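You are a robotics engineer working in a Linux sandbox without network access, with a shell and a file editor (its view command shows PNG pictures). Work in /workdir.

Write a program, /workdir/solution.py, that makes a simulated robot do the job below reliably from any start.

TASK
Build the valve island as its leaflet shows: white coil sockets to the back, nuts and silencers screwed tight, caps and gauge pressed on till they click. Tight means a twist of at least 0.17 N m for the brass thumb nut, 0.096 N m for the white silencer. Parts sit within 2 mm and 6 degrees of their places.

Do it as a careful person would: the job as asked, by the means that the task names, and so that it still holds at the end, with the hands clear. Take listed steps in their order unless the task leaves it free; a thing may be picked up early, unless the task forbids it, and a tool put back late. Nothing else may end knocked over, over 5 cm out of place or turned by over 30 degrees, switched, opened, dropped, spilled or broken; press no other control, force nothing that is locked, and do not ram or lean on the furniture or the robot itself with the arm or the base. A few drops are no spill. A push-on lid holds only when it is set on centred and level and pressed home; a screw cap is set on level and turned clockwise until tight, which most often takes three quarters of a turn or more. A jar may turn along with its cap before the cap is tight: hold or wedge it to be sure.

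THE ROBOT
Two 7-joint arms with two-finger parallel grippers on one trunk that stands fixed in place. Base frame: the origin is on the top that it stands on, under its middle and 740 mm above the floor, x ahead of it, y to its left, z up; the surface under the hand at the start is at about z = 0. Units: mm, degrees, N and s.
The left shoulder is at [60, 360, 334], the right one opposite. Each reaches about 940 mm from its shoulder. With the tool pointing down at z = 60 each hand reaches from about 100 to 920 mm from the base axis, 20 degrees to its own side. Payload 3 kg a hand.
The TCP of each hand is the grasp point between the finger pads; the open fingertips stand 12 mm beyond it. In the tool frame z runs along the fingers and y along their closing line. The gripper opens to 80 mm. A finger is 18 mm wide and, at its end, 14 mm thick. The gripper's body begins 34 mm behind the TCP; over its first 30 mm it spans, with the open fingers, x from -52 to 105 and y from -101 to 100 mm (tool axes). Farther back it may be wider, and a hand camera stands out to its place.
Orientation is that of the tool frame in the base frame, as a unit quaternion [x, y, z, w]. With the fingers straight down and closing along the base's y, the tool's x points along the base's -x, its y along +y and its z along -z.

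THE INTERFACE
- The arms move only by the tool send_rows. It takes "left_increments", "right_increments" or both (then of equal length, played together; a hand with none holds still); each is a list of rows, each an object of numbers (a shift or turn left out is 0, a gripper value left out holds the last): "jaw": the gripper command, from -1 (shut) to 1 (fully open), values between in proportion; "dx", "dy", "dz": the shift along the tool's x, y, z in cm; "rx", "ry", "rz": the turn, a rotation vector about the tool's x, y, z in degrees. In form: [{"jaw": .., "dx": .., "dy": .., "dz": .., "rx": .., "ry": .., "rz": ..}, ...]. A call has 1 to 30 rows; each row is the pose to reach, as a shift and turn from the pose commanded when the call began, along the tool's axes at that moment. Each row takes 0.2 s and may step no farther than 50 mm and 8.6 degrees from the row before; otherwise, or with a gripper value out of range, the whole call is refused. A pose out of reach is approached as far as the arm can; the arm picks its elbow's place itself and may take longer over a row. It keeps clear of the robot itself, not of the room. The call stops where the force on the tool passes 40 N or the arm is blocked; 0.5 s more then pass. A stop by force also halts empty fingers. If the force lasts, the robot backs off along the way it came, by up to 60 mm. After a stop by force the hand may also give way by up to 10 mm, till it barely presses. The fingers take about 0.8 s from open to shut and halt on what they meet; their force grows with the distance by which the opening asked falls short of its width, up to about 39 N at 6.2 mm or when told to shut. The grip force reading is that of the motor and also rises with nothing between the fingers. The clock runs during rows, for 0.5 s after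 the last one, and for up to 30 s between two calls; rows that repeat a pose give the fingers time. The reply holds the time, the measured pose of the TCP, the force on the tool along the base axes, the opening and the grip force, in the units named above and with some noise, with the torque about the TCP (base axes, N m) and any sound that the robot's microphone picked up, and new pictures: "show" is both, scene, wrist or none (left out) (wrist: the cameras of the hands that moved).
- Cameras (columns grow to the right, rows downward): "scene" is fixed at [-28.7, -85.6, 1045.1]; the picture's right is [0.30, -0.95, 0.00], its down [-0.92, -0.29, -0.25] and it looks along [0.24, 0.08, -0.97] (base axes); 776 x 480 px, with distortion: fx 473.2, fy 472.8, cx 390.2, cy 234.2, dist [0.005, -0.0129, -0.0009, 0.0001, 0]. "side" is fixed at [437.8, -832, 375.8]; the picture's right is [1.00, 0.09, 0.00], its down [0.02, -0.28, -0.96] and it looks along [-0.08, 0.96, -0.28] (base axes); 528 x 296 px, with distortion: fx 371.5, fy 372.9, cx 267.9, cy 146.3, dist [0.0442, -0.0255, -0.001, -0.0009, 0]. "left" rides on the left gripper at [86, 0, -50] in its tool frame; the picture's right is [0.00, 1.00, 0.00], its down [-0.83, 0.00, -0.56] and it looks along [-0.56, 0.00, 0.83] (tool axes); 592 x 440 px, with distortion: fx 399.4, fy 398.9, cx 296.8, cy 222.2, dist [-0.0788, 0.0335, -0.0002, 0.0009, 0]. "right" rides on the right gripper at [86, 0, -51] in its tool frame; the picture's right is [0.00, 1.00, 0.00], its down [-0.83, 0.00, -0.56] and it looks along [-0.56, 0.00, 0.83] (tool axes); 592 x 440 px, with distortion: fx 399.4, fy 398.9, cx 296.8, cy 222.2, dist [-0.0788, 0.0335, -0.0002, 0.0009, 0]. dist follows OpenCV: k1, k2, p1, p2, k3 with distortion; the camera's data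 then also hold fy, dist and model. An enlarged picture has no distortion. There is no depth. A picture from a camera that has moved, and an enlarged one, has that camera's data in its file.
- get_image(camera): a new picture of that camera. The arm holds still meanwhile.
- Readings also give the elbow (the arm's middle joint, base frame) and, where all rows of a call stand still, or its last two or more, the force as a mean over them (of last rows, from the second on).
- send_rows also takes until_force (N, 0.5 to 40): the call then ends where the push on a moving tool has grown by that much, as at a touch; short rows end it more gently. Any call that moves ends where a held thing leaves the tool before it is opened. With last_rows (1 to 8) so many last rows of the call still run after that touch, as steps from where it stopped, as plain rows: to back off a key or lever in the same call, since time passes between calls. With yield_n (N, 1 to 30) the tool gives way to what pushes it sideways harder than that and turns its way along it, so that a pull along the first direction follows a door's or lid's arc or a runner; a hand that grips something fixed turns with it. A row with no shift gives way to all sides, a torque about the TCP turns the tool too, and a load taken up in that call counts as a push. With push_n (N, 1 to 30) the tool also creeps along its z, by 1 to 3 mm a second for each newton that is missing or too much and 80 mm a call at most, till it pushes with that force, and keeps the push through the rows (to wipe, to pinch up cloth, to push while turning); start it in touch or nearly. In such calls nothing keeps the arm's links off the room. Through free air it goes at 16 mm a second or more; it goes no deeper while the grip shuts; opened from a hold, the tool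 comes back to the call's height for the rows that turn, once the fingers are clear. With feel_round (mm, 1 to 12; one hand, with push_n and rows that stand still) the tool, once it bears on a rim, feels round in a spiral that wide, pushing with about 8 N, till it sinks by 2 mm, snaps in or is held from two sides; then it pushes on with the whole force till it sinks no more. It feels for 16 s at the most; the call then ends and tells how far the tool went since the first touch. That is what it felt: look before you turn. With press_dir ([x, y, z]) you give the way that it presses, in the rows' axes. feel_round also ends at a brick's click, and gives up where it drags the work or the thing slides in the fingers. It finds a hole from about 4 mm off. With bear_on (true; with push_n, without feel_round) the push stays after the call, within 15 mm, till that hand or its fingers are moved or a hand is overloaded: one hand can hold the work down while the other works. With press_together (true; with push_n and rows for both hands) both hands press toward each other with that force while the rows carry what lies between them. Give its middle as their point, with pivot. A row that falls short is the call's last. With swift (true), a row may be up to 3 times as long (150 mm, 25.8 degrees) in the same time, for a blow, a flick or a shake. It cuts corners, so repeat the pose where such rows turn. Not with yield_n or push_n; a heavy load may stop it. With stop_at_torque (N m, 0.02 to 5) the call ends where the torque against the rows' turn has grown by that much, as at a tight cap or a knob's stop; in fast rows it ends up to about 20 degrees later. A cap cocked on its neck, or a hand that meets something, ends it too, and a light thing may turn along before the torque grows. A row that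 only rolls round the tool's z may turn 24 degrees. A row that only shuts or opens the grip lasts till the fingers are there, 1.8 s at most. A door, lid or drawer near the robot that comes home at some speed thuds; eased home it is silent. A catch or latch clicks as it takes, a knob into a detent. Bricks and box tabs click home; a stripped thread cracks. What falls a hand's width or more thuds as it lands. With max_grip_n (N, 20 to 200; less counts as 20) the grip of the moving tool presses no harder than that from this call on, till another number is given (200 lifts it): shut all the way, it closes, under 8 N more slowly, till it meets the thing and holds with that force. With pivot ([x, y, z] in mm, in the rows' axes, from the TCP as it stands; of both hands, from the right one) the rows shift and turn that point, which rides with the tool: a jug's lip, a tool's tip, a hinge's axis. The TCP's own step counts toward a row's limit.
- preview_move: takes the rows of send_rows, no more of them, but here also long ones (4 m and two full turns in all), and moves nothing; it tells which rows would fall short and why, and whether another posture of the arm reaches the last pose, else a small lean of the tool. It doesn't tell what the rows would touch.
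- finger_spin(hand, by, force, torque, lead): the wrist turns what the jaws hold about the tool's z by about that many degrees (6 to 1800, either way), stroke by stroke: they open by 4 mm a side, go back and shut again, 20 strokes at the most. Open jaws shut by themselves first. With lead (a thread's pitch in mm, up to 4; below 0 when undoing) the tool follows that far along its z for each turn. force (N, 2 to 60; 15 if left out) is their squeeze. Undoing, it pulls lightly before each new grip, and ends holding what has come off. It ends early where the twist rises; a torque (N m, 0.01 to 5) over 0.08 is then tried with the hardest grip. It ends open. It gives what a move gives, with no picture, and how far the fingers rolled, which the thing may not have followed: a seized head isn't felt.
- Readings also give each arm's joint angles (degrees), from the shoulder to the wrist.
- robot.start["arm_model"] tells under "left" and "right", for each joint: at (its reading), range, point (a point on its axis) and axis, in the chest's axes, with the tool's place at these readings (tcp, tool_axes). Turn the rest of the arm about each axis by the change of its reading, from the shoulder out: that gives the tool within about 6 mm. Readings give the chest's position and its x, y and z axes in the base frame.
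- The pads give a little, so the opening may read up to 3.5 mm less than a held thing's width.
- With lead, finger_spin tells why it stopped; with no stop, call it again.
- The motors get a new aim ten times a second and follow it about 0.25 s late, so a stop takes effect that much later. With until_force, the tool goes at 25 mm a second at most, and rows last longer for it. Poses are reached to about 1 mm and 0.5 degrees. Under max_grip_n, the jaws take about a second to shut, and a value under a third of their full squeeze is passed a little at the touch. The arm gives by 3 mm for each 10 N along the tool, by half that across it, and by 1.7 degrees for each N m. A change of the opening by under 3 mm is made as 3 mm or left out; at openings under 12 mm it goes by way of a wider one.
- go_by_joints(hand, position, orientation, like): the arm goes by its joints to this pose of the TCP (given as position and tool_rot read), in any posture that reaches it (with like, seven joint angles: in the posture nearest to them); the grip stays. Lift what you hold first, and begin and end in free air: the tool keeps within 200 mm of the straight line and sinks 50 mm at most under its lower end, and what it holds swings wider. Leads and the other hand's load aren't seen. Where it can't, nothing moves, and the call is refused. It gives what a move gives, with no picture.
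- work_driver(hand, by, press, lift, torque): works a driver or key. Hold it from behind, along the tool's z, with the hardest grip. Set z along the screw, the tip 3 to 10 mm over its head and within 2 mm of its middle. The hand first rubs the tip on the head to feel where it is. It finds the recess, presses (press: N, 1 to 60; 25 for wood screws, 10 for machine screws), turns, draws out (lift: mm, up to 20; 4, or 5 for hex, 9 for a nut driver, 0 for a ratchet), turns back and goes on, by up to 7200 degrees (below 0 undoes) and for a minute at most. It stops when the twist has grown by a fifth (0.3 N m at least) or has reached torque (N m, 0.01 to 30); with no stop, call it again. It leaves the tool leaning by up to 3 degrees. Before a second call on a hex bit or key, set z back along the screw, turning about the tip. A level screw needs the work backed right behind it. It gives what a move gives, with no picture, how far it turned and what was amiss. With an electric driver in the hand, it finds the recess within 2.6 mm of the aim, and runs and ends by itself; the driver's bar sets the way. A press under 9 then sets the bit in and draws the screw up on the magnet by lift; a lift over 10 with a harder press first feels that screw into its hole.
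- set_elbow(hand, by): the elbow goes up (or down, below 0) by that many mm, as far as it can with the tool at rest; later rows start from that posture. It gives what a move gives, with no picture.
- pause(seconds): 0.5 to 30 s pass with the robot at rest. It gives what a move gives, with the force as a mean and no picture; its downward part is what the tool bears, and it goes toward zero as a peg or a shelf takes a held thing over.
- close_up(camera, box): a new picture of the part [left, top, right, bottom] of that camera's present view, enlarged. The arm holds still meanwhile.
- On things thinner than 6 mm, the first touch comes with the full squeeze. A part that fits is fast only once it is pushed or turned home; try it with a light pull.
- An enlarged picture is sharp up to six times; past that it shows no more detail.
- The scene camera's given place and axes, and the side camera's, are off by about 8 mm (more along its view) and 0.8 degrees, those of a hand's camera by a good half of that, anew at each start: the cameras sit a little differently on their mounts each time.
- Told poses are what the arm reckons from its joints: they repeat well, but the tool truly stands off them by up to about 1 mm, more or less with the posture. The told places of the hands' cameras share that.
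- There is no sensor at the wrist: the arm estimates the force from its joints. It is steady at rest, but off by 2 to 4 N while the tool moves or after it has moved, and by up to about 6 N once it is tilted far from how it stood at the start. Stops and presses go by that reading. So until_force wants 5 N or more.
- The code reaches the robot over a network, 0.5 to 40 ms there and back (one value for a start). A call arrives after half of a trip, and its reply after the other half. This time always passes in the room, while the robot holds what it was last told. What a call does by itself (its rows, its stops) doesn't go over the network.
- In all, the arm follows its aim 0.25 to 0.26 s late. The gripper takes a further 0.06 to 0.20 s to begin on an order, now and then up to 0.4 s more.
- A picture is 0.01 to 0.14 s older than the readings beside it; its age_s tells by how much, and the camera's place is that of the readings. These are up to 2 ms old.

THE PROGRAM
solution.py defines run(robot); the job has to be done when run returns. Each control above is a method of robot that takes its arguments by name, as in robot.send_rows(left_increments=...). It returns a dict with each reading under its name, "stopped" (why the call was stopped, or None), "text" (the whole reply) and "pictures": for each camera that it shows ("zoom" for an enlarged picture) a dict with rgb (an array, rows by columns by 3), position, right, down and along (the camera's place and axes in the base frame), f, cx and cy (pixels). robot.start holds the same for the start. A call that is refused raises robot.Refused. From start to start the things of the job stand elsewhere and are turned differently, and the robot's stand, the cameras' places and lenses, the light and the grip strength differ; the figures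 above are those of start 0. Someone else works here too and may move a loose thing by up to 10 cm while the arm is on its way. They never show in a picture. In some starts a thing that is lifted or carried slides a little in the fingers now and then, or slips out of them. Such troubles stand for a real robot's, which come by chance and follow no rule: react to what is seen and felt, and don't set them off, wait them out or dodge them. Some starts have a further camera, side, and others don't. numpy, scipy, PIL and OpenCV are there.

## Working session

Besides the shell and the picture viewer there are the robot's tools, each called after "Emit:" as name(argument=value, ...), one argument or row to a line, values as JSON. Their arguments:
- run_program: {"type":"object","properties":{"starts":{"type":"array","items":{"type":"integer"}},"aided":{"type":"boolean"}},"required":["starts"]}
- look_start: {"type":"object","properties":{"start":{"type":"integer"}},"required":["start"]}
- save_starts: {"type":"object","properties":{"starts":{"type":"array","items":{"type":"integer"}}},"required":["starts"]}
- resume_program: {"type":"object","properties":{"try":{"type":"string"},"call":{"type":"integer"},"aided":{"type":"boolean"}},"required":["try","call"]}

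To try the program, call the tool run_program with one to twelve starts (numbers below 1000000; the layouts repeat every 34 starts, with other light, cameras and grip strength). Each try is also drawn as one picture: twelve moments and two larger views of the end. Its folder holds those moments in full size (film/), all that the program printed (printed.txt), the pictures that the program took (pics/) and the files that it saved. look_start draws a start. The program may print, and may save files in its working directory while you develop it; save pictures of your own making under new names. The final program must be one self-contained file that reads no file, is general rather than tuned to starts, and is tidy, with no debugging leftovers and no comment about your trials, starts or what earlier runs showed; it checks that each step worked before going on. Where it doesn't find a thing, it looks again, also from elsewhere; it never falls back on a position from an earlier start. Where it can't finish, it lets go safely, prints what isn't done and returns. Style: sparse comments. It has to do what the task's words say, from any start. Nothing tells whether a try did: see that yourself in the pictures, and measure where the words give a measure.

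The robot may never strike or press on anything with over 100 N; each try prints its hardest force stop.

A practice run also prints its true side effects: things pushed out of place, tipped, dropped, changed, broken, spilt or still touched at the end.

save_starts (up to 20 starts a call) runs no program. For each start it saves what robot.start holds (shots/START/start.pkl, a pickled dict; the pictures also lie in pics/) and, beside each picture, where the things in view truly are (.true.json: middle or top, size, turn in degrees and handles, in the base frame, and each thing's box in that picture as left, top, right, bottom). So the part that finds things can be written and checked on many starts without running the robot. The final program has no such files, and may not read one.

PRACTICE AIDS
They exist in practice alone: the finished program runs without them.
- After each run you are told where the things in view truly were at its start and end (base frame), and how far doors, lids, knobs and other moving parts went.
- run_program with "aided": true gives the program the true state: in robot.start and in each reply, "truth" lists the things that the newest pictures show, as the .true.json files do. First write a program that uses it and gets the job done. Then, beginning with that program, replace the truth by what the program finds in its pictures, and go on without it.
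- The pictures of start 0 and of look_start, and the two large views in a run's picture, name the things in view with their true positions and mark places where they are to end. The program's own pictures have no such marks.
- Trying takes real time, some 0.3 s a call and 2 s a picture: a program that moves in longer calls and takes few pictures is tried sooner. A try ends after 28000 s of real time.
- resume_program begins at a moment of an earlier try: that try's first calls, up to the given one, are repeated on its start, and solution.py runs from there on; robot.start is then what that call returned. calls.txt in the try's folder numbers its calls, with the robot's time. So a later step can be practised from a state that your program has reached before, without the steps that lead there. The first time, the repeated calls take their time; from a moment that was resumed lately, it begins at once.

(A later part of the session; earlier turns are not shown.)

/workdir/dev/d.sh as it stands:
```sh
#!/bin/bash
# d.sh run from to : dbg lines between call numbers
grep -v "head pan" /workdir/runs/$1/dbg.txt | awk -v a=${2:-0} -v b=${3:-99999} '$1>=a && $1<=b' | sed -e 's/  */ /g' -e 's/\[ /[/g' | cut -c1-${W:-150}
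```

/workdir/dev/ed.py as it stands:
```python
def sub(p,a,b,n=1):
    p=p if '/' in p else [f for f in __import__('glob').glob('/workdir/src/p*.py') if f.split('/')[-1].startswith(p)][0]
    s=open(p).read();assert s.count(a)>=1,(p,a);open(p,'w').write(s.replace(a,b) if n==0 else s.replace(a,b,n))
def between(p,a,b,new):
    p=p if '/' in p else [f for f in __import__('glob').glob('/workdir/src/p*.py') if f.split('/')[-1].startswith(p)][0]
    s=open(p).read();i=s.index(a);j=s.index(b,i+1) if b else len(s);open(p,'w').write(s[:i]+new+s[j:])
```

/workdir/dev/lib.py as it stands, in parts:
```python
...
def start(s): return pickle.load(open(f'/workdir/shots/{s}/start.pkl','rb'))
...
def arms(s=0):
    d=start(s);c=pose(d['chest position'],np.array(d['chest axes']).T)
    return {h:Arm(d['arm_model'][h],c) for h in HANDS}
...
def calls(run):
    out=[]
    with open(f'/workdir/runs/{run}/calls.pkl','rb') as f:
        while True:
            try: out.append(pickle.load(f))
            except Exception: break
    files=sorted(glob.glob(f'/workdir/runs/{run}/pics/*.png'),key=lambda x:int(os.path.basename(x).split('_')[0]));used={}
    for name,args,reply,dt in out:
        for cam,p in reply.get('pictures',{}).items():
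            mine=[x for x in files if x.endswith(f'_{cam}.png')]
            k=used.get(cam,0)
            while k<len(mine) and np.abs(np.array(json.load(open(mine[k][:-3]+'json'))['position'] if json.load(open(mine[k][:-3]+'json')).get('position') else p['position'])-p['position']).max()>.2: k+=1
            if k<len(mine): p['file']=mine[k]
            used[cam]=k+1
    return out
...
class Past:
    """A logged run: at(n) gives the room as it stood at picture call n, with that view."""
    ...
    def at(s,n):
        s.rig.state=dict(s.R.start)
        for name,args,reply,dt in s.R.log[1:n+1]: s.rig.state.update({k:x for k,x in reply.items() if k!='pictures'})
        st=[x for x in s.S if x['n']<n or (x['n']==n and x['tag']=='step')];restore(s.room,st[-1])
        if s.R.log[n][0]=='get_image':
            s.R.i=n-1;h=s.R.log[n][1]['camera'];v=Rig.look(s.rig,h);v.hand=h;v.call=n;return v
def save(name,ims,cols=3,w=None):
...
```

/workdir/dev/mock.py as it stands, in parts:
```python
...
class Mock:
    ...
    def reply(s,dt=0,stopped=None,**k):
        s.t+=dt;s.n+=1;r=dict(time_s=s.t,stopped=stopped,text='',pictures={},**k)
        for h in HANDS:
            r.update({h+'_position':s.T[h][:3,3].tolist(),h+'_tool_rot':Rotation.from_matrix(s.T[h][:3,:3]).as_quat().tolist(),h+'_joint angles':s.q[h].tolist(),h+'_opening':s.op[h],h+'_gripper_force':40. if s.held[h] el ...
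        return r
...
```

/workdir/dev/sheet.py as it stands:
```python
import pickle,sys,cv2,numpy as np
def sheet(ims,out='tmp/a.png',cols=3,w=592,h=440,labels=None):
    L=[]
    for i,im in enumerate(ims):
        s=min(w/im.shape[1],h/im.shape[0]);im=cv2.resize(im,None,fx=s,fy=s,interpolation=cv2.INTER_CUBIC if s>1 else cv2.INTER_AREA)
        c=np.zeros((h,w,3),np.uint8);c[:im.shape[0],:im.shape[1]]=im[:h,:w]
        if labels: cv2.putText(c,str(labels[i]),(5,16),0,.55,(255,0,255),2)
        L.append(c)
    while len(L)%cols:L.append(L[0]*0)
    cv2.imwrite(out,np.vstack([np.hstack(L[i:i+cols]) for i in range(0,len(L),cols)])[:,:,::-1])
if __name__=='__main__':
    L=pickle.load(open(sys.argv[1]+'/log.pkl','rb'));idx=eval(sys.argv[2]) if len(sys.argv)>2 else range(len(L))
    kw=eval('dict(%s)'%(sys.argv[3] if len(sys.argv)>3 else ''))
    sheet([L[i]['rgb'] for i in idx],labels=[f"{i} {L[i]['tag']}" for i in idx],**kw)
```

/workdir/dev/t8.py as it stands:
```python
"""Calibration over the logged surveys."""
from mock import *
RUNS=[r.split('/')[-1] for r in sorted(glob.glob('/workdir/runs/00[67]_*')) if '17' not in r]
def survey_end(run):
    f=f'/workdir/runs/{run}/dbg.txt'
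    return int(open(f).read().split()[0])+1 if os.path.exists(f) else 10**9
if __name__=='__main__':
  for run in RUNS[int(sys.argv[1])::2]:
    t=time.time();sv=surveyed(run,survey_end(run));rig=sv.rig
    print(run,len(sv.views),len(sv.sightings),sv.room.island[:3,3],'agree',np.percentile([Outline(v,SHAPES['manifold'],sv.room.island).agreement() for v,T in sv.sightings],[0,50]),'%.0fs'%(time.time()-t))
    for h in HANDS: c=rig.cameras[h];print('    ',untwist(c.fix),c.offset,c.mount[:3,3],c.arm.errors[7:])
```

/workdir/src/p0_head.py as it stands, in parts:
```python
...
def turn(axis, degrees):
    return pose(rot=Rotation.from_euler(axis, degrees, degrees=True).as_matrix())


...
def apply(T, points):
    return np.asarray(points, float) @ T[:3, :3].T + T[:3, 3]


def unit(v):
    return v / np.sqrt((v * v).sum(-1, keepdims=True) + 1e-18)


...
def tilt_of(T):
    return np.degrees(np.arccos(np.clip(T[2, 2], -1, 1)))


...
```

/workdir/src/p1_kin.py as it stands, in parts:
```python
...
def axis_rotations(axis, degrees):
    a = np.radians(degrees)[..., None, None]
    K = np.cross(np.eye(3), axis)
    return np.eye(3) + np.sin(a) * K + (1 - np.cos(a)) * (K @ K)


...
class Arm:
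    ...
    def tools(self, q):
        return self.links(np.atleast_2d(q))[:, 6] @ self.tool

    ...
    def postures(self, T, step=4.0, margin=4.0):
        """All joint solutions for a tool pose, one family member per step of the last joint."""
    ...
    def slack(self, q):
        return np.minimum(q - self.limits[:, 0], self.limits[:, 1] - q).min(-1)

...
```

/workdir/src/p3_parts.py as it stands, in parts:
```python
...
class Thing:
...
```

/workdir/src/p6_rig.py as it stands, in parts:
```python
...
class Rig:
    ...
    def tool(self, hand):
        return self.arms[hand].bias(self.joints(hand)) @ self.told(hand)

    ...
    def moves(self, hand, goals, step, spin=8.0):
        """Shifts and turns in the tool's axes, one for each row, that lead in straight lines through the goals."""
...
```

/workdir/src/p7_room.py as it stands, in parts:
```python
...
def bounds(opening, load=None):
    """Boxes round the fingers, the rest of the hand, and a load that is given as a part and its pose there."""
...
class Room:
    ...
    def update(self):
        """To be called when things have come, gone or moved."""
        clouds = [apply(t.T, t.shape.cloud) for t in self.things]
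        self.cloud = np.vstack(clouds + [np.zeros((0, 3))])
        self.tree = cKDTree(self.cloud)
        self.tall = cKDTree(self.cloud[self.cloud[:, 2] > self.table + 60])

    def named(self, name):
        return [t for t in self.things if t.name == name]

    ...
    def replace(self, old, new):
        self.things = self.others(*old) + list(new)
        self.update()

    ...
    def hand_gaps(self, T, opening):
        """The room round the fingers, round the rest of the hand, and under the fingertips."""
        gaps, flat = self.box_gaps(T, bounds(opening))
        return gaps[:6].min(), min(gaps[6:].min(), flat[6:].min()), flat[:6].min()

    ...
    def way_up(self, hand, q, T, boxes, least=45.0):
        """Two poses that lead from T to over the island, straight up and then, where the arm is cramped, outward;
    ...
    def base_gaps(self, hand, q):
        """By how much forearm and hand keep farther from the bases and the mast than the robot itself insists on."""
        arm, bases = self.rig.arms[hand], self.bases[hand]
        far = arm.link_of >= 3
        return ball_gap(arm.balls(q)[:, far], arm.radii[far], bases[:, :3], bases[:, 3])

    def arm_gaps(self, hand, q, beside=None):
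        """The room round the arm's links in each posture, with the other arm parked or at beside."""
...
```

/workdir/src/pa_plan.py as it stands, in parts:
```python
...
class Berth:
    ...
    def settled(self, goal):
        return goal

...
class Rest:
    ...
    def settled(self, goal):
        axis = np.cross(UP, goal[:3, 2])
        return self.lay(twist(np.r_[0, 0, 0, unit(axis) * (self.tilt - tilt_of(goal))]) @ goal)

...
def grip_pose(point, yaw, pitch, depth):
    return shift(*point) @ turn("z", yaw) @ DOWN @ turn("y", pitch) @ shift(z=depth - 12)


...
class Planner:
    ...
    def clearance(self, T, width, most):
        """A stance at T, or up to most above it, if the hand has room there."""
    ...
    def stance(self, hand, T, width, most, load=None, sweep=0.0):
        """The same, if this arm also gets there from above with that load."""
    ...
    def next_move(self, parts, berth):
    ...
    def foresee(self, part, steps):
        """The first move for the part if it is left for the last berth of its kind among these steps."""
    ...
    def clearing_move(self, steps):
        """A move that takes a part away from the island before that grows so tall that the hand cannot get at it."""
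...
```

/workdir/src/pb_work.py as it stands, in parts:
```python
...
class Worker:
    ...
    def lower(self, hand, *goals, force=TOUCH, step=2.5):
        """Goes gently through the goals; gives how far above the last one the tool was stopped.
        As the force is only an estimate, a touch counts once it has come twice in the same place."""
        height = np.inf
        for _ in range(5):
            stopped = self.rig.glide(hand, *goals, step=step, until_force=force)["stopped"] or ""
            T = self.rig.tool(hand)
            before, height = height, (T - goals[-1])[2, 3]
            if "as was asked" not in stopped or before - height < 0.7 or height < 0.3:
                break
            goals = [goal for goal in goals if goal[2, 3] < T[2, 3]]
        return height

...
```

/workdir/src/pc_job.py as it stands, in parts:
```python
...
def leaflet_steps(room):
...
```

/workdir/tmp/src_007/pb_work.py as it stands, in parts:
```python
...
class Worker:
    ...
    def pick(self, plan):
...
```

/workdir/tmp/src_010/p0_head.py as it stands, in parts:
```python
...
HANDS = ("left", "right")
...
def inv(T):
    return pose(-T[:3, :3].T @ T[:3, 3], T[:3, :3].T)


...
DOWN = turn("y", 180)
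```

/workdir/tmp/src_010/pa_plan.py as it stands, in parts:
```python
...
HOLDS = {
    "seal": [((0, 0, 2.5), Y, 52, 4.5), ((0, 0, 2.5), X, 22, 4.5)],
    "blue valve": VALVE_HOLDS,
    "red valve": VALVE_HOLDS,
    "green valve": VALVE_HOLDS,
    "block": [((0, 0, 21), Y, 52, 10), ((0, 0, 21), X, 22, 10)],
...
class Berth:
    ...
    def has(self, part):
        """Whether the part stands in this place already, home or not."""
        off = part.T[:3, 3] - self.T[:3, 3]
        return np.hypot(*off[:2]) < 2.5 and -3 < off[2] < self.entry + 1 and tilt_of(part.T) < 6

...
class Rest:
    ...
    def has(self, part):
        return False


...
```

```bash
cd /workdir/dev; cat > t70.py <<'EOF'
from lib import *
from collections import Counter
C=Counter()
for d in sorted(glob.glob('/workdir/runs/010_start*')):
    with open(d+'/calls.pkl','rb') as f:
        while True:
            try: name,args,reply,dt=pickle.load(f)
            except Exception: break
            s=reply.get('stopped')
            if s and 'as was asked' not in s: C[name,re.sub(r'[\d.]+ N|left hand|right hand','#',re.sub(r'row (?!1 )\d+','row n',s))[:110]]+=1
for k,v in C.most_common(): print(v,k)
EOF
python3 t70.py; cat t4.py
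```

```text
77 ('finger_spin', 'the twist at the wrist rose to the torque asked for')
8 ('send_rows', 'stopped in row n (#): the held thing left the tool; the commanded pose is now the measured one')
5 ('send_rows', 'stopped in row n (#): it sank and bears again, or is held from two sides; the commanded pose is now the measur')
3 ('go_by_joints', 'stopped (#): the arm was blocked (hand on something outside); the commanded pose is now the measured one')
2 ('go_by_joints', 'stopped (#): the held thing left the tool; the commanded pose is now the measured one')
2 ('go_by_joints', 'stopped (#): the force on the tool passed its limit at # (the readings are from after the stop); the commanded')
1 ('send_rows', 'stopped in row n (#): the arm was blocked; the commanded pose is now the measured one')
1 ('send_rows', 'stopped in row n (#): the arm was blocked (arm near the other arm); the commanded pose is now the measured one')
1 ('send_rows', 'stopped in row n (#): the force on the tool passed its limit at # (the readings are from after the stop); the ')
1 ('send_rows', 'stopped in row 1 (#): the force on the tool passed its limit at # (the readings are from after the stop); the ')
"""Stock over the logged surveys: scores of true and false candidates."""
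from t8 import *
def stock(run):
    sv=surveyed(run,survey_end(run));room=sv.room;F=Finder(sv);s=int(run.split('start')[1]);t=time.time()
    truth=[Thing(*truth_pose(x)) for x in things(s%34)];out=[];vs=sv.views
    room.replace([],[find_leaflet(vs,room.island,(-380,-100)),find_leaflet(vs,room.island,(440,520))])
    for name in KINDS:
        mine=[x for x in truth if x.name==name];txt=[];t0=time.time()
        for c in F.spot(vs,name):
            d=min([np.linalg.norm(c.centre-x.centre) for x in mine]+[999]);ok=d<4
            took=F.missing(name) and not any(overlap(c,x) for x in room.named(name)) and F.convincing(c)
            if took: F.accept(c)
            if c.score>.25: txt.append(('%d'%(100*c.score))+('' if ok else '?' if len(mine)<KINDS[name].count else '!')+('' if took else '-'))
        out.append(name[:3]+':'+','.join(txt)+(' MISS' if F.missing(name) else '')+('(%ds)'%(time.time()-t0) if time.time()-t0>6 else ''))
    print(run[2:],' '.join(out),'%ds'%(time.time()-t),flush=True)
    pickle.dump([(x.name,x.T,x.score) for x in room.things],open(f'/workdir/tmp/stock_{run}.pkl','wb'))
if __name__=='__main__':
    for run in (RUNS[int(sys.argv[1])::2] if len(sys.argv[1])==1 else sys.argv[1:]): stock(run)
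```

```bash
cd /workdir/dev; cat > t71.py <<'EOF'
"""Plan-level: walk through the steps on a logged first room, with ideal moves."""
from lib import *
def show(p): return (p.hand,p.part.name,apply(inv(room.island),p.part.centre)[:2].round(),'tilt',round(tilt_of(p.part.T)),'sl',round(tilt_of(p.pick.T@DOWN)),'w',p.hold.width,'ROUGH'*p.hold.rough,'eff',round(p.effort,1),round(p.cost,1),'to',p.berth.base.name if p.berth.base else apply(inv(room.island),p.goal[:3,3])[:2].round())
def do(p):
    p.part.T=p.berth.settled(p.goal);room.update()
for run in sys.argv[1:]:
    P=Past(run);n=[x['n'] for x in P.S if x['tag']=='step'][0];P.at(n);room=P.room;room.allows=lambda h,T:room.base_gaps(h,room.postures(h,T)[0][:1]).max(initial=-99)>-5
    room.slots=[t.T for t in room.named('seal')]
    pl=Planner(room);steps=leaflet_steps(room);t0=time.time();print('==',run,flush=True)
    while steps:
        t=time.time()
        for _ in range(8):
            p=pl.clearing_move(steps)
            if not p: break
            print(' clear before',steps[0].name,*show(p),'%.0fs'%(time.time()-t),flush=True);do(p)
        b=steps.pop(0);t=time.time()
        for _ in range(5):
            parts=[x for x in room.named(b.name) if x.attached and b.has(x)] or [x for x in room.named(b.name) if x.loose]
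            p=parts and pl.next_move(parts,b)
            if not p: print(' FAIL',b.name,[apply(inv(room.island),x.centre).round() for x in parts],'%.0fs'%(time.time()-t),flush=True);break
            if p.berth is not b or p.effort>14: print(' ',b.name,':',*show(p),'%.0fs'%(time.time()-t),flush=True)
            do(p)
            if p.berth is b: p.part.fitted=True;p.part.attached=b.fastened;break
    print(' cpu',round(time.time()-t0))
EOF
(timeout 550 python3 -u t71.py 010_start51 010_start37 010_start43 010_start38 > ../tmp/o1.txt 2>&1 &) ; timeout 550 python3 -u t71.py 010_start61 010_start41 010_start46 010_start34 > ../tmp/o2.txt 2>&1; sleep 20; cat ../tmp/o1.txt ../tmp/o2.txt | cut -c1-200
```

```text
Traceback (most recent call last):
  File "/workdir/dev/t71.py", line 7, in <module>
    P=Past(run);n=[x['n'] for x in P.S if x['tag']=='step'][0];P.at(n);room=P.room;room.allows=lambda h,T:room.base_gaps(h,room.postures(h,T)[0][:1]).max(initial=-99)>-5
                                                               ~~~~^^^
  File "/workdir/dev/lib.py", line 106, in at
    s.R.i=n-1;h=s.R.log[n][1]['camera'];v=Rig.look(s.rig,h);v.hand=h;v.call=n;return v
                                          ~~~~~~~~^^^^^^^^^
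  File "/workdir/src/p6_rig.py", line 115, in look
    screens = self.screens(hand, self.tool(hand), self.opening(hand), joints)
                                 ~~~~~~~~~^^^^^^
  File "/workdir/src/p6_rig.py", line 40, in tool
    return self.arms[hand].bias(self.joints(hand)) @ self.told(hand)
           ~~~~~~~~~^^^^^^
KeyError: 'scene'
Traceback (most recent call last):
  File "/workdir/dev/t71.py", line 7, in <module>
    P=Past(run);n=[x['n'] for x in P.S if x['tag']=='step'][0];P.at(n);room=P.room;room.allows=lambda h,T:room.base_gaps(h,room.postures(h,T)[0][:1]).max(initial=-99)>-5
                                                               ~~~~^^^
  File "/workdir/dev/lib.py", line 106, in at
    s.R.i=n-1;h=s.R.log[n][1]['camera'];v=Rig.look(s.rig,h);v.hand=h;v.call=n;return v
                                          ~~~~~~~~^^^^^^^^^
  File "/workdir/src/p6_rig.py", line 115, in look
    screens = self.screens(hand, self.tool(hand), self.opening(hand), joints)
                                 ~~~~~~~~~^^^^^^
  File "/workdir/src/p6_rig.py", line 40, in tool
    return self.arms[hand].bias(self.joints(hand)) @ self.told(hand)
           ~~~~~~~~~^^^^^^
KeyError: 'scene'
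```

```bash
cd /workdir/dev; python3 - <<'EOF'
from ed import *
sub('/workdir/dev/lib.py',"if s.R.log[n][0]=='get_image':\n            s.R.i=n-1","if s.R.log[n][0]=='get_image' and s.R.log[n][1]['camera'] in HANDS:\n            s.R.i=n-1")
EOF
(timeout 550 python3 -u t71.py 010_start51 010_start37 010_start43 010_start38 > ../tmp/o1.txt 2>&1 &) ; timeout 550 python3 -u t71.py 010_start61 010_start41 010_start46 010_start34 > ../tmp/o2.txt 2>&1; sleep 20; cat ../tmp/o1.txt ../tmp/o2.txt | cut -c1-200
```

```text
== 010_start51
 clear before seal right cap [-28.  54.] tilt 0 sl 0 w 18  eff 2.0 6.5 to [-150.  128.] 40s
  nut : right nut [54. 62.] tilt 0 sl 20 w 24.5  eff 6.0 12.6 to [ 10. 108.] 3s
  silencer : left silencer [188. -78.] tilt 90 sl 10 w 18  eff 9.9 24.4 to manifold 2s
 cpu 205
== 010_start37
 clear before green valve left cap [35. 51.] tilt 0 sl 10 w 18  eff 12.5 15.2 to [ 10. 127.] 5s
  nut : left nut [  27. -185.] tilt 0 sl 20 w 24.5  eff 19.1 25.0 to [-70. 127.] 6s
  silencer : left silencer [ 177. -102.] tilt 90 sl 20 w 18  eff 8.0 20.5 to manifold 3s
 cpu 145
== 010_start43
 clear before seal left coil [168.  37.] tilt 0 sl 0 w 35 ROUGH eff 3.9 6.4 to [ 95. 106.] 50s
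  green valve : left green valve [ -63. -209.] tilt 0 sl 40 w 9  eff 19.5 30.8 to manifold 7s
  nut : left nut [ 31. 116.] tilt 0 sl 10 w 24.5  eff 5.5 8.5 to [211.  27.] 13s
  silencer : right silencer [-142.  124.] tilt 90 sl 10 w 18  eff 7.9 23.7 to manifold 2s
 cpu 132
== 010_start38
== 010_start61
 clear before seal left silencer [-4. 69.] tilt 90 sl 10 w 21 ROUGH eff 12.7 17.2 to [259.  73.] 16s
  red valve : right red valve [-366.  -88.] tilt 0 sl 20 w 9  eff 17.9 25.4 to manifold 6s
  silencer : left silencer [270.  67.] tilt 90 sl 40 w 18  eff 13.3 23.6 to manifold 4s
 cpu 89
== 010_start41
 clear before seal left coil [ 209. -119.] tilt 0 sl 10 w 22 ROUGH eff 18.6 22.5 to [-53. 124.] 30s
  green valve : right green valve [-321. -170.] tilt 0 sl 30 w 9  eff 15.3 27.5 to manifold 6s
  silencer : left silencer [134.  75.] tilt 90 sl 0 w 40  eff 5.1 7.3 to [238.   7.] 5s
  silencer : right silencer [250.   7.] tilt 90 sl 50 w 18  eff 20.1 30.3 to manifold 9s
 cpu 114
== 010_start46
 clear before seal right cap [-6. 67.] tilt 0 sl 0 w 18  eff 1.7 3.4 to [ 41. 118.] 20s
 clear before seal right nut [  -2. -104.] tilt 0 sl 0 w 24.5  eff 8.0 10.3 to [-219.  139.] 43s
 FAIL bar [array([-80., -11., -10.])] 16s
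  nut : left nut [ 157. -179.] tilt 0 sl 10 w 24.5  eff 13.5 18.3 to [-59. 118.] 8s
  silencer : left silencer [138.  97.] tilt 90 sl 10 w 18  eff 4.7 10.6 to [-349.  165.] 8s
  silencer : right silencer [-339.  159.] tilt 90 sl 20 w 18  eff 8.3 21.9 to manifold 12s
 cpu 294
== 010_start34
```

```bash
cd /workdir/dev; grep -h "^wall" ../runs/010_start*/printed.txt | tr '\n' ' '; (timeout 400 python3 -u t71.py 010_start38 010_start34 > ../tmp/o1.txt 2>&1 &) ; timeout 550 python3 -m cProfile -o ../tmp/prof t71.py 010_start61 > ../tmp/o2.txt 2>&1; python3 -c "
import pstats;p=pstats.Stats('../tmp/prof');p.sort_stats('cumtime').print_stats(32)" | tail -38 | cut -c1-150; cat ../tmp/o1.txt | cut -c1-200; cat ../src/p1_kin.py
```

```text
wall 2809 cpu 218 wall 2594 cpu 183 wall 2825 cpu 211 wall 2454 cpu 190 wall 1776 cpu 204 wall 2500 cpu 168 wall 2503 cpu 199 wall 3891 cpu 492 wall 2477 cpu 335 wall 2343 cpu 227 wall 2407 cpu 183 wall 2324 cpu 156    Ordered by: cumulative time
   List reduced from 2755 to 32 due to restriction <32>

   ncalls  tottime  percall  cumtime  percall filename:lineno(function)
    524/1    0.003    0.000  100.860  100.860 {built-in method builtins.exec}
        1    0.001    0.001  100.860  100.860 t71.py:1(<module>)
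       89    0.034    0.000   99.109    1.114 /workdir/src/pa_plan.py:266(plan)
    24012    0.083    0.000   96.273    0.004 /workdir/src/pa_plan.py:207(stance)
       22    0.000    0.000   61.739    2.806 /workdir/src/pa_plan.py:387(next_move)
     5063    0.069    0.000   57.538    0.011 /workdir/src/pa_plan.py:216(posture)
    43937   15.891    0.000   49.108    0.001 /workdir/src/p7_room.py:68(box_gaps)
    11146    0.411    0.000   43.837    0.004 /workdir/src/p7_room.py:125(postures)
     1060    0.094    0.000   40.764    0.038 /workdir/src/pa_plan.py:244(put)
    24694    0.067    0.000   39.608    0.002 /workdir/src/p7_room.py:82(hand_gaps)
     5020    0.081    0.000   38.490    0.008 /workdir/src/pa_plan.py:187(clearance)
       22    0.001    0.000   38.383    1.745 /workdir/src/pa_plan.py:409(clearing_move)
     2708    0.130    0.000   34.712    0.013 /workdir/src/p7_room.py:92(way_up)
  1656488   32.251    0.000   32.251    0.000 {method 'reduce' of 'numpy.ufunc' objects}
       15    0.001    0.000   29.844    1.990 /workdir/src/pa_plan.py:359(removals)
       17    0.000    0.000   28.978    1.705 /workdir/src/pa_plan.py:364(<genexpr>)
     5997    0.037    0.000   22.234    0.004 /workdir/src/p7_room.py:138(follow)
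    11148    1.543    0.000   21.895    0.002 /workdir/src/p1_kin.py:95(postures)
   566782    0.174    0.000   18.418    0.000 {method 'max' of 'numpy.ndarray' objects}
189571/171677    0.041    0.000   16.936    0.000 {built-in method builtins.min}
   370895    3.507    0.000   15.915    0.000 /workdir/src/p1_kin.py:5(axis_rotations)
     9067    1.961    0.000   15.500    0.002 /workdir/src/p7_room.py:113(arm_gaps)
    30687    0.416    0.000   14.067    0.000 /workdir/src/p1_kin.py:91(balls)
       10    0.000    0.000   12.445    1.244 /workdir/src/pa_plan.py:343(approach)
    30689    1.581    0.000   12.006    0.000 /workdir/src/p1_kin.py:74(links)
       10    0.000    0.000   11.962    1.196 /workdir/src/pa_plan.py:334(upright)
    43941    0.028    0.000   11.132    0.000 {method 'all' of 'numpy.ndarray' objects}
    25258    0.042    0.000   10.346    0.000 /workdir/src/p7_room.py:101(<genexpr>)


== 010_start38


# ---------------------------------------------------------------- arm model

def axis_rotations(axis, degrees):
    a = np.radians(degrees)[..., None, None]
    K = np.cross(np.eye(3), axis)
    return np.eye(3) + np.sin(a) * K + (1 - np.cos(a)) * (K @ K)


def angle_about(axis, u, v):
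    """The turn about axis that takes u towards v."""
    along = (u @ axis) * (v @ axis)
    return np.degrees(np.arctan2(np.cross(u, v) @ axis, (u * v).sum(-1) - along))


def two_turns(a, b, u, v, branch):
    """Turns about a and b (at right angles) with Ra Rb u = v."""
    ca, cb = v @ a, u @ b
    rest = (u * u).sum(-1) - ca ** 2 - cb ** 2
    side = branch * np.sqrt(np.maximum(rest, 0))
    mid = ca[:, None] * a + cb[:, None] * b + side[:, None] * np.cross(a, b)
    return angle_about(a, mid, v), angle_about(b, u, mid), rest > 0


def ball_row(a, b, radius, count):
    return [[*p, radius] for p in np.linspace(a, b, count)]


# Balls round the hand, in tool axes: body, camera, bracket, back plate, fingers.
HAND_BALLS = np.array(ball_row((0, -72, -68), (0, 72, -68), 36, 7)
                      + [[88, 0, -52, 22], [58, 0, -82, 14], [-36, 0, -68, 24]]
                      + ball_row((0, -30, -12), (0, 30, -12), 22, 3), float)
# The camera mast with its bracket and its head, in the base frame.
MAST_BALLS = np.array([[0, 0, 15, 48], [0, 0, 70, 38]] + ball_row((-95, 0, 105), (45, 0, 105), 30, 5)
                      + ball_row((-8, 0, 150), (-162, 0, 800), 22, 20) + [[-175, 0, 890, 110]], float)


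class Arm:
    """Kinematics of one arm, and balls that enclose its links."""

    def __init__(self, model, chest):
        self.limits, self.errors = np.array(model["range"], float), np.zeros(10)
        self.axes = unit(np.array(model["axis"], float) @ chest[:3, :3].T)
        self.points = apply(chest, model["point"])
        self.tool = chest @ pose(model["tcp"], Rotation.from_matrix(np.array(model["tool_axes"]).T).as_matrix())
        # Restate the model with every joint at zero.
        links = self.links(-np.array(model["at"], float)[None])[0]
        self.axes = np.array([T[:3, :3] @ a for T, a in zip(links, self.axes)])
        self.points = np.array([apply(T, p) for T, p in zip(links, self.points)])
        self.tool = links[6] @ self.tool
        p, a = self.points, self.axes
        self.shoulder, self.wrist = p[1], p[5]
        fore = p[5] - unit(a[4]) * ((p[5] - p[3]) @ a[4])
        along = unit(p[5] - fore)
        on_tool = lambda *xyz: apply(self.tool, xyz)
        balls = [
            ball_row(p[1] - 190 * UP, p[1], 62, 4) + ball_row(p[1] - 65 * a[1], p[1] + 65 * a[1], 62, 2),
            ball_row(p[1] + 60 * UP, p[2] - 60 * UP, 60, 4),
            ball_row(p[3] - 50 * a[3], p[3] + 50 * a[3], 60, 3) + [[*p[2], 55]],
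            ball_row(fore + 40 * along, fore + 170 * along, 58, 3),
            ball_row(fore + 210 * along + 58 * a[5], p[5] + 85 * a[5], 45, 4) + [[*p[5], 56]],
            ball_row(on_tool(0, 0, -245), on_tool(0, 0, -195), 48, 2),
            ball_row(on_tool(0, 0, -165), on_tool(0, 0, -125), 46, 2) + [[*on_tool(0, -66, -128), 30],
                                                                        [*on_tool(0, 66, -128), 30]]
            + [[*on_tool(*b[:3]), b[3]] for b in HAND_BALLS]]
        self.link_of = np.array([i for i, row in enumerate(balls) for _ in row])
        balls = np.array([b for row in balls for b in row])
        self.centres, self.radii = balls[:, :3], balls[:, 3]
        self.column, foot = balls[:4], p[1] * (1, 1, 0)
        self.foot = np.array(ball_row(foot + (0, 0, 20), foot + (0, 0, 100), 72, 3)
                             + ball_row(foot + (-50, 0, 40), foot + (-95, 0, 30), 85, 2))

    def links(self, q):
        out, T = np.empty((len(q), 7, 4, 4)), np.eye(4)
        for i in range(7):
            step = np.tile(np.eye(4), (len(q), 1, 1))
            step[:, :3, :3] = axis_rotations(self.axes[i], q[:, i])
            step[:, :3, 3] = self.points[i] - step[:, :3, :3] @ self.points[i]
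            out[:, i] = T = T @ step
        return out

    def tools(self, q):
        return self.links(np.atleast_2d(q))[:, 6] @ self.tool

    def bias(self, q):
        """What takes a told pose to the true one, given the errors learnt for the joints and the arm's place."""
        told, true = self.tools([q, q + self.errors[:7]])
        return shift(*self.errors[7:]) @ true @ inv(told)

    def balls(self, q):
        T = self.links(np.atleast_2d(q))[:, self.link_of]
        return np.einsum("nbij,bj->nbi", T[..., :3, :3], self.centres) + T[..., :3, 3]

    def postures(self, T, step=4.0, margin=4.0):
        """All joint solutions for a tool pose, one family member per step of the last joint."""
        a, p = self.axes, self.points
        q7 = np.arange(self.limits[6, 0] + margin, self.limits[6, 1] - margin, step)
        R7 = axis_rotations(a[6], q7)
        whole = T @ inv(self.tool)
        seen = np.einsum("nij,j->ni", R7, apply(inv(whole), self.shoulder) - p[6]) + p[6] - self.wrist
        upper, lower = self.shoulder - p[3], self.wrist - p[3]
        lu, ll = np.linalg.norm(upper), np.linalg.norm(lower)
        cos = (lu ** 2 + ll ** 2 - (seen ** 2).sum(1)) / (2 * lu * ll)
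        q4 = (angle_about(a[3], lower, upper) - np.degrees(np.arccos(np.clip(cos, -1, 1)))) % 360
        R4 = axis_rotations(a[3], q4)
        wanted = np.einsum("nji,j->ni", R4, upper) - lower
        found = []
        for wrist_branch in (1, -1):
            q5, q6, ok = two_turns(a[4], a[5], seen, wanted, wrist_branch)
            rest = R4 @ axis_rotations(a[4], q5) @ axis_rotations(a[5], q6) @ R7
            R123 = whole[:3, :3] @ rest.transpose(0, 2, 1)
            for shoulder_branch in (1, -1):
                q1, q2, _ = two_turns(a[0], a[1], np.tile(a[2], (len(q7), 1)), R123 @ a[2], shoulder_branch)
                R3 = (axis_rotations(a[0], q1) @ axis_rotations(a[1], q2)).transpose(0, 2, 1) @ R123
                q3 = angle_about(a[2], a[1], R3 @ a[1])
                found.append(np.c_[q1, q2, q3, q4, q5, q6, q7][ok & (abs(cos) < 1)])
        q = np.vstack(found)
        return q[self.slack(q) > margin]

    def slack(self, q):
        return np.minimum(q - self.limits[:, 0], self.limits[:, 1] - q).min(-1)

    def own_gap(self, q, balls=None):
        """Least distance of the moving links to the arm's own foot and first links, and to the mast."""
        balls = self.balls(q) if balls is None else balls
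        far, near = self.link_of >= 4, self.link_of <= 1
        gap = ball_gap(balls[:, far], self.radii[far], balls[:, near], self.radii[near])
        gap = np.minimum(gap, ball_gap(balls[:, far], self.radii[far], self.foot[:, :3], self.foot[:, 3]))
        hand, fore = np.arange(len(far)) >= len(far) - len(HAND_BALLS), (self.link_of == 3) | (self.link_of == 4)
        gap = np.minimum(gap, ball_gap(balls[:, hand], self.radii[hand], balls[:, fore], self.radii[fore]) + 10)
        out = self.link_of >= 2
        return np.minimum(gap, ball_gap(balls[:, out], self.radii[out], MAST_BALLS[:, :3], MAST_BALLS[:, 3]))


def ball_gap(a, ra, b, rb):
    square = (a * a).sum(-1)[..., :, None] + (b * b).sum(-1)[..., None, :] - 2 * a @ np.swapaxes(b, -1, -2)
    return (np.sqrt(np.maximum(square, 0)) - ra[:, None] - rb).min((-1, -2))
```

```bash
cd /workdir/dev; cat ../tmp/o1.txt | cut -c1-200; python3 - <<'EOF'
from ed import *
between('p7','''        low, high = corners.min((0, 1)) - far''','''        return gaps, flat''','''        low, high = corners.min((0, 1))[:, None] - far, corners.max((0, 1))[:, None] + far
        near = self.cloud.compress(((self.cloud > low) & (self.cloud < high)).all(0), 1)
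        near, gaps = T[:3, :3].T @ (near - T[:3, 3:]), np.full(len(boxes), far)
        for i, box in enumerate(boxes[..., None] if near.size else ()):
            out = np.maximum(box[::2] - near, near - box[1::2])
            out = out.compress(out.max(0) < far, 1)
            if out.size:
                gaps[i] = min(far, (np.linalg.norm(out.clip(0), axis=0) + out.max(0).clip(None, 0)).min())
''')
between('p7','''        clouds = [apply(t.T''','''    def named(''','''        cloud = np.vstack([apply(t.T, t.shape.cloud) for t in self.things] + [np.zeros((0, 3))])
        self.cloud, self.tree, self.tall = cloud.T.copy(), cKDTree(cloud), cKDTree(cloud[cloud[:, 2] > self.table + 60])

''')
between('p1','def axis_rotations','def angle_about','''def axis_rotations(axis, degrees):
    a = np.radians(degrees)[..., None, None]
    K = axis[..., [[0, 2, 1], [2, 1, 0], [1, 0, 2]]] * [[0, -1, 1], [1, 0, -1], [-1, 1, 0]]
    return np.eye(3) + np.sin(a) * K + (1 - np.cos(a)) * (K @ K)


''')
between('p1','''        out, T = np.empty''','''    def tools(''','''        out = np.tile(np.eye(4), (len(q), 7, 1, 1))
        out[..., :3, :3] = axis_rotations(self.axes, q)
        out[..., :3, 3] = self.points - (out[..., :3, :3] @ self.points[..., None])[..., 0]
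        for i in range(1, 7):
            out[:, i] = out[:, i - 1] @ out[:, i]
        return out

''')
EOF
grep -n "room.cloud\|self.cloud" ../src/p[5-9a-c]*.py ../dev/mock.py | grep -v shape.cloud | cut -c1-140
python3 - <<'EOF'
from lib import *
a=unit(np.array([1.,2,3]));print(np.abs(axis_rotations(a,np.array([40.]))[0]-Rotation.from_rotvec(a*np.radians(40)).as_matrix()).max())
A=arms(0)['left'];d=start(0);q=np.array(d['left_joint angles']);print(A.tools(q)[0][:3,3],d['left_position']);print(np.abs(A.tools(A.postures(A.tools(q)[0]))-A.tools(q)).max())
EOF
timeout 550 python3 -m cProfile -o ../tmp/prof t71.py 010_start61 > ../tmp/o2.txt 2>&1; python3 -c "
import pstats;p=pstats.Stats('../tmp/prof');p.sort_stats('tottime').print_stats(12)" | tail -16 | cut -c1-150; cat ../tmp/o2.txt | cut -c1-200
```

```text
== 010_start38
../src/p7_room.py:47:        self.cloud, self.tree, self.tall = cloud.T.copy(), cKDTree(cloud), cKDTree(cloud[cloud[:, 2] > self.table + 60]
../src/p7_room.py:71:        near = self.cloud.compress(((self.cloud > low) & (self.cloud < high)).all(0), 1)
1.1102230246251565e-16
[481.77 275.28 365.11] [482.0, 274.8, 365.2]
0.10665992724858597

   ncalls  tottime  percall  cumtime  percall filename:lineno(function)
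    57888    4.869    0.000    6.465    0.000 /workdir/src/p1_kin.py:135(ball_gap)
    43937    4.424    0.000    9.446    0.000 /workdir/src/p7_room.py:66(box_gaps)
  1656488    3.886    0.000    3.886    0.000 {method 'reduce' of 'numpy.ufunc' objects}
   186761    3.083    0.000    3.428    0.000 /workdir/src/p1_kin.py:5(axis_rotations)
     9067    2.192    0.000   10.403    0.001 /workdir/src/p7_room.py:111(arm_gaps)
    52983    1.734    0.000    1.734    0.000 {built-in method numpy._core._multiarray_umath.c_einsum}
    11148    1.653    0.000   18.606    0.002 /workdir/src/p1_kin.py:94(postures)
   189516    1.320    0.000    8.050    0.000 /workdir/src/p1_kin.py:11(angle_about)


== 010_start61
 clear before seal left silencer [-4. 69.] tilt 90 sl 10 w 21 ROUGH eff 12.7 17.2 to [259.  73.] 7s
  red valve : right red valve [-366.  -88.] tilt 0 sl 20 w 9  eff 17.9 25.4 to manifold 4s
  silencer : left silencer [270.  67.] tilt 90 sl 40 w 18  eff 13.3 23.6 to manifold 1s
 cpu 48
```

```bash
cd /workdir/dev; sed -i "s/if p.berth is not b or p.effort>14:/if p.berth is not b or p.effort>14 or time.time()-t>8:/" t71.py; python3 - <<'EOF'
from ed import *
sub('/workdir/dev/t71.py',"            if not p: break\n","            if not p:\n                if time.time()-t>10: print('  (clearing check %.0fs)'%(time.time()-t),flush=True)\n                break\n")
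EOF
(timeout 400 python3 -u t71.py 010_start34 > ../tmp/o2.txt 2>&1 &) ; timeout 240 python3 -u t71.py 010_start38 > ../tmp/o1.txt 2>&1; cat ../tmp/o1.txt ../tmp/o2.txt | cut -c1-200; W=150 ./d.sh 010_start38 430 480 | tail -20
```

```text
== 010_start38
== 010_start34
  (clearing check 36s)
  coil : left coil [ 334. -104.] tilt 0 sl 30 w 22  eff 20.5 26.4 to manifold 1s
  cap : left cap [254.  -4.] tilt 0 sl 10 w 18  eff 3.2 8.0 to manifold 10s
  silencer : left silencer [298. 214.] tilt 90 sl 0 w 18  eff 2.9 6.4 to [237. -53.] 2s
  silencer : left silencer [249. -53.] tilt 90 sl 20 w 18  eff 10.7 23.9 to manifold 3s
  silencer : left silencer [ 79. 123.] tilt 90 sl 0 w 40  eff 4.9 7.4 to [237. -53.] 2s
  silencer : left silencer [249. -53.] tilt 90 sl 20 w 18  eff 10.7 23.9 to manifold 3s
 cpu 84
431 in_hand [-1. -0.15 1.66 0.55 -0.65 -1.38] 0.87 op [8.6, 80.0]
431 drift [-0.67 0.65 -0.16 0.03]
433 peck -0.46
436 drift [-0.88 0.13 0.19 0.06]
436 verify [0.02 -0.19 0. -0.18 0.21 -0.24] 0.81
436 STEP bar t 535.7
436 STEP coil t 535.7
444 plan left at [330. 109. 14.] tilt 0 slant 0 0 w 33 47 lift 0.0 0.0 cost 18.71 to manifold 
450 confirm [0.18 0.85 -0.2 ] 0.82
460 in_hand [-0.83 0.16 0.57 -0.18 -0.52 0.05] 0.76 op [32.8, 80.0]
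460 drift [-0.07 0.48 -0.4 -0.1 ]
462 peck 0.03
465 drift [0.16 0.47 -0.52 -0.09]
465 verify [-0.15 -0.51 0. -0.14 -0.05 -0.45] 0.8
465 STEP coil t 584.1
470 plan right at [303. 166. 14.] tilt 0 slant 20 20 w 33 47 lift 0.0 0.0 cost 13.67 to manifold 
476 confirm [0.45 0.18 -0.09] 0.87
```

```bash
cd /workdir/dev; cat > t72.py <<'EOF'
from lib import *
P=Past('010_start38');n=[x['n'] for x in P.S if x['tag']=='step'][0];P.at(n);room=P.room;N=[0]
def al(h,T):
    N[0]+=1;return room.base_gaps(h,room.postures(h,T)[0][:1]).max(initial=-99)>-5
room.allows=al;pl=Planner(room);steps=leaflet_steps(room);print(room.island[:3,3])
for part in [t for t in room.things if t.loose and t.name in HOLDS and t.name!='seal']:
    u,v,_=apply(inv(room.island),part.centre)
    if abs(u)<260 and abs(v)<170 or part.name=='bar':
        t=time.time();N[0]=0;p=pl.foresee(part,steps);print(part.name,round(u),round(v),p and (p.hand,round(p.effort,1),round(p.cost,1),p.berth.base and p.berth.base.name),'%.0fs'%(time.time()-t),N,flush=True)
EOF
timeout 200 python3 -u t72.py; grep -c denied ../runs/010_start38/dbg.txt; grep -h "plan\|STEP" ../runs/010_start38/dbg.txt | cut -c1-140 | tail -32
```

```text
[293.03 429.81  28.28]
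bar -263 43 ('left', np.float64(1.2), np.float64(6.3), None) 5s [2]
red valve -161 120 ('left', np.float64(4.8), np.float64(19.6), 'manifold') 4s [0]
green valve -72 -57 ('left', np.float64(17.7), np.float64(34.3), 'manifold') 2s [33]
cap 46 74 ('right', np.float64(12.4), np.float64(18.3), 'manifold') 1s [0]
nut 134 142 None 12s [0]
nut 214 -100 None 15s [108]
silencer 222 59 ('right', np.float64(9.7), np.float64(25.5), 'manifold') 1s [0]
coil 213 -16 ('right', np.float64(0.8), np.float64(6.2), 'manifold') 0s [0]
block -6 69 ('left', np.float64(10.0), np.float64(19.2), 'manifold') 0s [0]
18
111  plan left at [275. 608.  17.] tilt 0 slant 30 30 w 52 66 lift 0.0 7.0 cost 26.86 to manifold 
129 STEP block t 236.4
131  plan left at [362. 435.  16.] tilt 0 slant 30 30 w 22 36 lift 0.0 0.0 cost 19.06 to manifold 
152 STEP blue valve t 269.7
195  plan left at [ 93. 603.  35.] tilt 0 slant 40 40 w 9 23 lift 0.0 0.0 cost 24.42 to manifold 
214 STEP red valve t 309.7
214  plan left at [413. 591.  35.] tilt 0 slant 10 10 w 9 23 lift 0.0 0.0 cost 15.7 to manifold 
255  plan left at [413. 591.  35.] tilt 0 slant 10 10 w 9 23 lift 0.0 0.0 cost 16.03 to manifold 
299  plan left at [413. 592.  35.] tilt 0 slant 10 10 w 9 23 lift 0.0 0.0 cost 19.73 to manifold 
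322 STEP green valve t 475.2
365  plan left at [236. 502.  35.] tilt 0 slant 20 20 w 9 23 lift 0.0 0.0 cost 55.73 to manifold 
413  plan left at [236. 502.  35.] tilt 0 slant 20 20 w 9 23 lift 0.0 0.0 cost 55.9 to manifold 
436 STEP bar t 535.7
436 STEP coil t 535.7
444  plan left at [330. 109.  14.] tilt 0 slant 0 0 w 33 47 lift 0.0 0.0 cost 18.71 to manifold 
465 STEP coil t 584.1
470  plan right at [303. 166.  14.] tilt 0 slant 20 20 w 33 47 lift 0.0 0.0 cost 13.67 to manifold 
493 STEP coil t 632.6
493  plan right at [277. 216.  14.] tilt 0 slant 0 0 w 33 47 lift 0.0 0.0 cost 4.97 to manifold 
513 STEP cap t 668.0
517  plan left at [375. 157.   7.] tilt 0 slant 20 20 w 18 32 lift 3.0 0.0 cost 16.91 to manifold 
541 STEP cap t 730.3
541  plan right at [186.  61.   7.] tilt 0 slant 20 20 w 18 32 lift 3.0 0.0 cost 13.98 to manifold 
566 STEP cap t 786.9
566  plan right at [367. 384.   7.] tilt 0 slant 30 30 w 18 32 lift 4.0 0.0 cost 18.5 to manifold 
587 STEP silencer t 826.2
598  plan right at [434. 166.  27.] tilt 0 slant 0 0 w 18 32 lift 0.0 0.0 cost 5.04 to manifold 
659 STEP silencer t 1024.2
660  plan right at [352. 208.   9.] tilt 90 slant 20 70 w 18 32 lift 3.0 0.0 cost 25.27 to manifold 
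680  plan right at [316. 302.  44.] tilt 0 slant 0 0 w 18 32 lift 0.0 0.0 cost 1.72 to manifold INPLACE
729 STEP gauge t 1251.2
730  plan left at [188.   6.  18.] tilt 0 slant 0 0 w 40 54 lift 0.0 0.0 cost 11.75 to manifold 
```

```bash
cd /workdir/dev; cat > t73.py <<'EOF'
from lib import *
P=Past('010_start38');P.at(436);room=P.room;room.allows=lambda h,T:True
pl=Planner(room);steps=leaflet_steps(room)
room.replace(room.named('bar'),[Thing('bar',steps[8].T)])
for b in steps[9:11]:
  for h in HANDS:
    out=[]
    for yaw in range(0,360,15):
        T=grip_pose(apply(b.T,(0,0,10)),yaw,0,8);st=pl.clearance(T,24.5,0)
        if not st: out.append('c');continue
        if any(min(room.hand_gaps(T@turn('z',a),st.opening)[:2])<.9 for a in range(15,91,15)): out.append('s');continue
        if not len(room.rig.arms[h].postures(T,6.)): out.append('k');continue
        q,c=room.postures(h,T)
        if not len(q): out.append('g%d'%room.arm_gaps(h,room.rig.arms[h].postures(T,6.)).max());continue
        s=pl.stance(h,T,24.5,0,None,90)
        out.append('%d:%.0f/%.0f/%.0f'%(yaw,s.cost,room.base_gaps(h,s.q)[0],room.base_gaps(h,s.q_high)[0]) if s else 'w')
    print(b.T[:3,3].round(),h,*out)
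EOF
timeout 200 python3 -u t73.py; grep denied ../runs/010_start38/dbg.txt | cut -c1-100 | head -20
```

```text
[278. 518.  73.] left w w w w w w w w w w w w w w w w w w w w w w w w
[278. 518.  73.] right k k k k k k k k k k k k k k k k k k k k k k k k
[278. 342.  73.] left w w w w w w w w w w w w w w w w w w w w w w w w
[278. 342.  73.] right w w w w 60:11/6/17 75:5/19/19 90:5/18/17 105:5/23/23 120:5/35/35 135:5/37/36 150:5/44/43 165:5/37/36 180:4/44/43 195:5/37/36 210:4/44/43 225:5/37/36 240:5/27/27 255:5/19/19 270:6/18/17 285:6/23/23 300:10/35/35 g-11 w w
331   denied left [233. 489.  50.] 10
344   denied left [233. 489.  50.] 30
348   denied left [232. 489.  50.] 40
349   denied left [232. 489.  50.] 40
351   denied left [305. 378.  83.] 40
352   denied left [233. 490.  50.] 40
353   denied left [232. 489.  50.] 40
355   denied left [305. 378.  83.] 40
357   denied left [232. 489.  50.] 50
380   denied left [233. 489.  50.] 10
392   denied left [233. 489.  50.] 30
396   denied left [232. 489.  50.] 40
397   denied left [232. 489.  50.] 40
399   denied left [305. 378.  83.] 40
400   denied left [233. 490.  50.] 40
401   denied left [232. 489.  50.] 40
403   denied left [305. 378.  83.] 40
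405   denied left [232. 489.  50.] 50
```

```bash
cd /workdir/dev; cat > t74.py <<'EOF'
from lib import *
P=Past('010_start38');P.at(436);room=P.room;room.allows=lambda h,T:True
pl=Planner(room);steps=leaflet_steps(room);arm=room.rig.arms['left'];h='left';print(arm.limits.T)
room.replace(room.named('bar'),[Thing('bar',steps[8].T)])
b=steps[9]
for yaw in range(0,360,30):
    T=grip_pose(apply(b.T,(0,0,10)),yaw,0,8);q,c=room.postures(h,T)
    ends=q+90*np.eye(7)[6]*np.sign(arm.axes[6]@arm.tool[:3,2])
    w=room.way_up(h,q[0],T,bounds(38))
    print(yaw,len(q),q[0].round(),c[0].round(1),'slack',arm.slack(ends).max().round(),'gap',room.arm_gaps(h,ends).max().round(),'base',room.base_gaps(h,q[0]).round(),room.base_gaps(h,ends[0]).round(),w[2] is not None)
EOF
timeout 200 python3 -u t74.py
```

```text
[[-164.  -99. -164.    6. -164.  -33. -209.]
 [ 164.   99.  164.  174.  164.  179.  119.]]
0 21 [ -73.   15.   45.  150.  150.  -22. -181.] 12.3 slack 11.0 gap 72.0 base [89.] [89.] False
30 16 [ -73.   15.   45.  150.  150.  -22. -151.] 12.4 slack 6.0 gap 74.0 base [67.] [72.] False
60 18 [   3.   16.  -47.  150. -149.  -22. -193.] 12.4 slack 9.0 gap 80.0 base [77.] [80.] False
90 22 [   3.   16.  -47.  150. -149.  -22. -163.] 12.4 slack 11.0 gap 79.0 base [89.] [89.] False
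120 22 [   3.   16.  -47.  150. -149.  -22. -133.] 12.5 slack 11.0 gap 79.0 base [72.] [67.] False
150 22 [-73.  15.  45. 150. 150. -22. -31.] 12.4 slack 11.0 gap 80.0 base [80.] [77.] False
180 22 [-73.  15.  45. 150. 150. -22.  -1.] 12.4 slack 11.0 gap 79.0 base [108.] [89.] False
210 22 [-73.  15.  45. 150. 150. -22.  29.] 12.4 slack 11.0 gap 79.0 base [119.] [72.] False
240 22 [   3.   16.  -47.  150. -149.  -22.  -13.] 12.4 slack 11.0 gap 74.0 base [122.] [80.] False
270 20 [   3.   16.  -47.  150. -149.  -22.   17.] 12.5 slack 11.0 gap 72.0 base [89.] [108.] False
300 10 [   3.   16.  -47.  150. -149.  -22.   47.] 12.5 slack 11.0 gap 74.0 base [72.] [119.] False
330 16 [   3.   16.  -47.  150. -149.  -22.   77.] 12.7 slack 11.0 gap 74.0 base [80.] [122.] False
```

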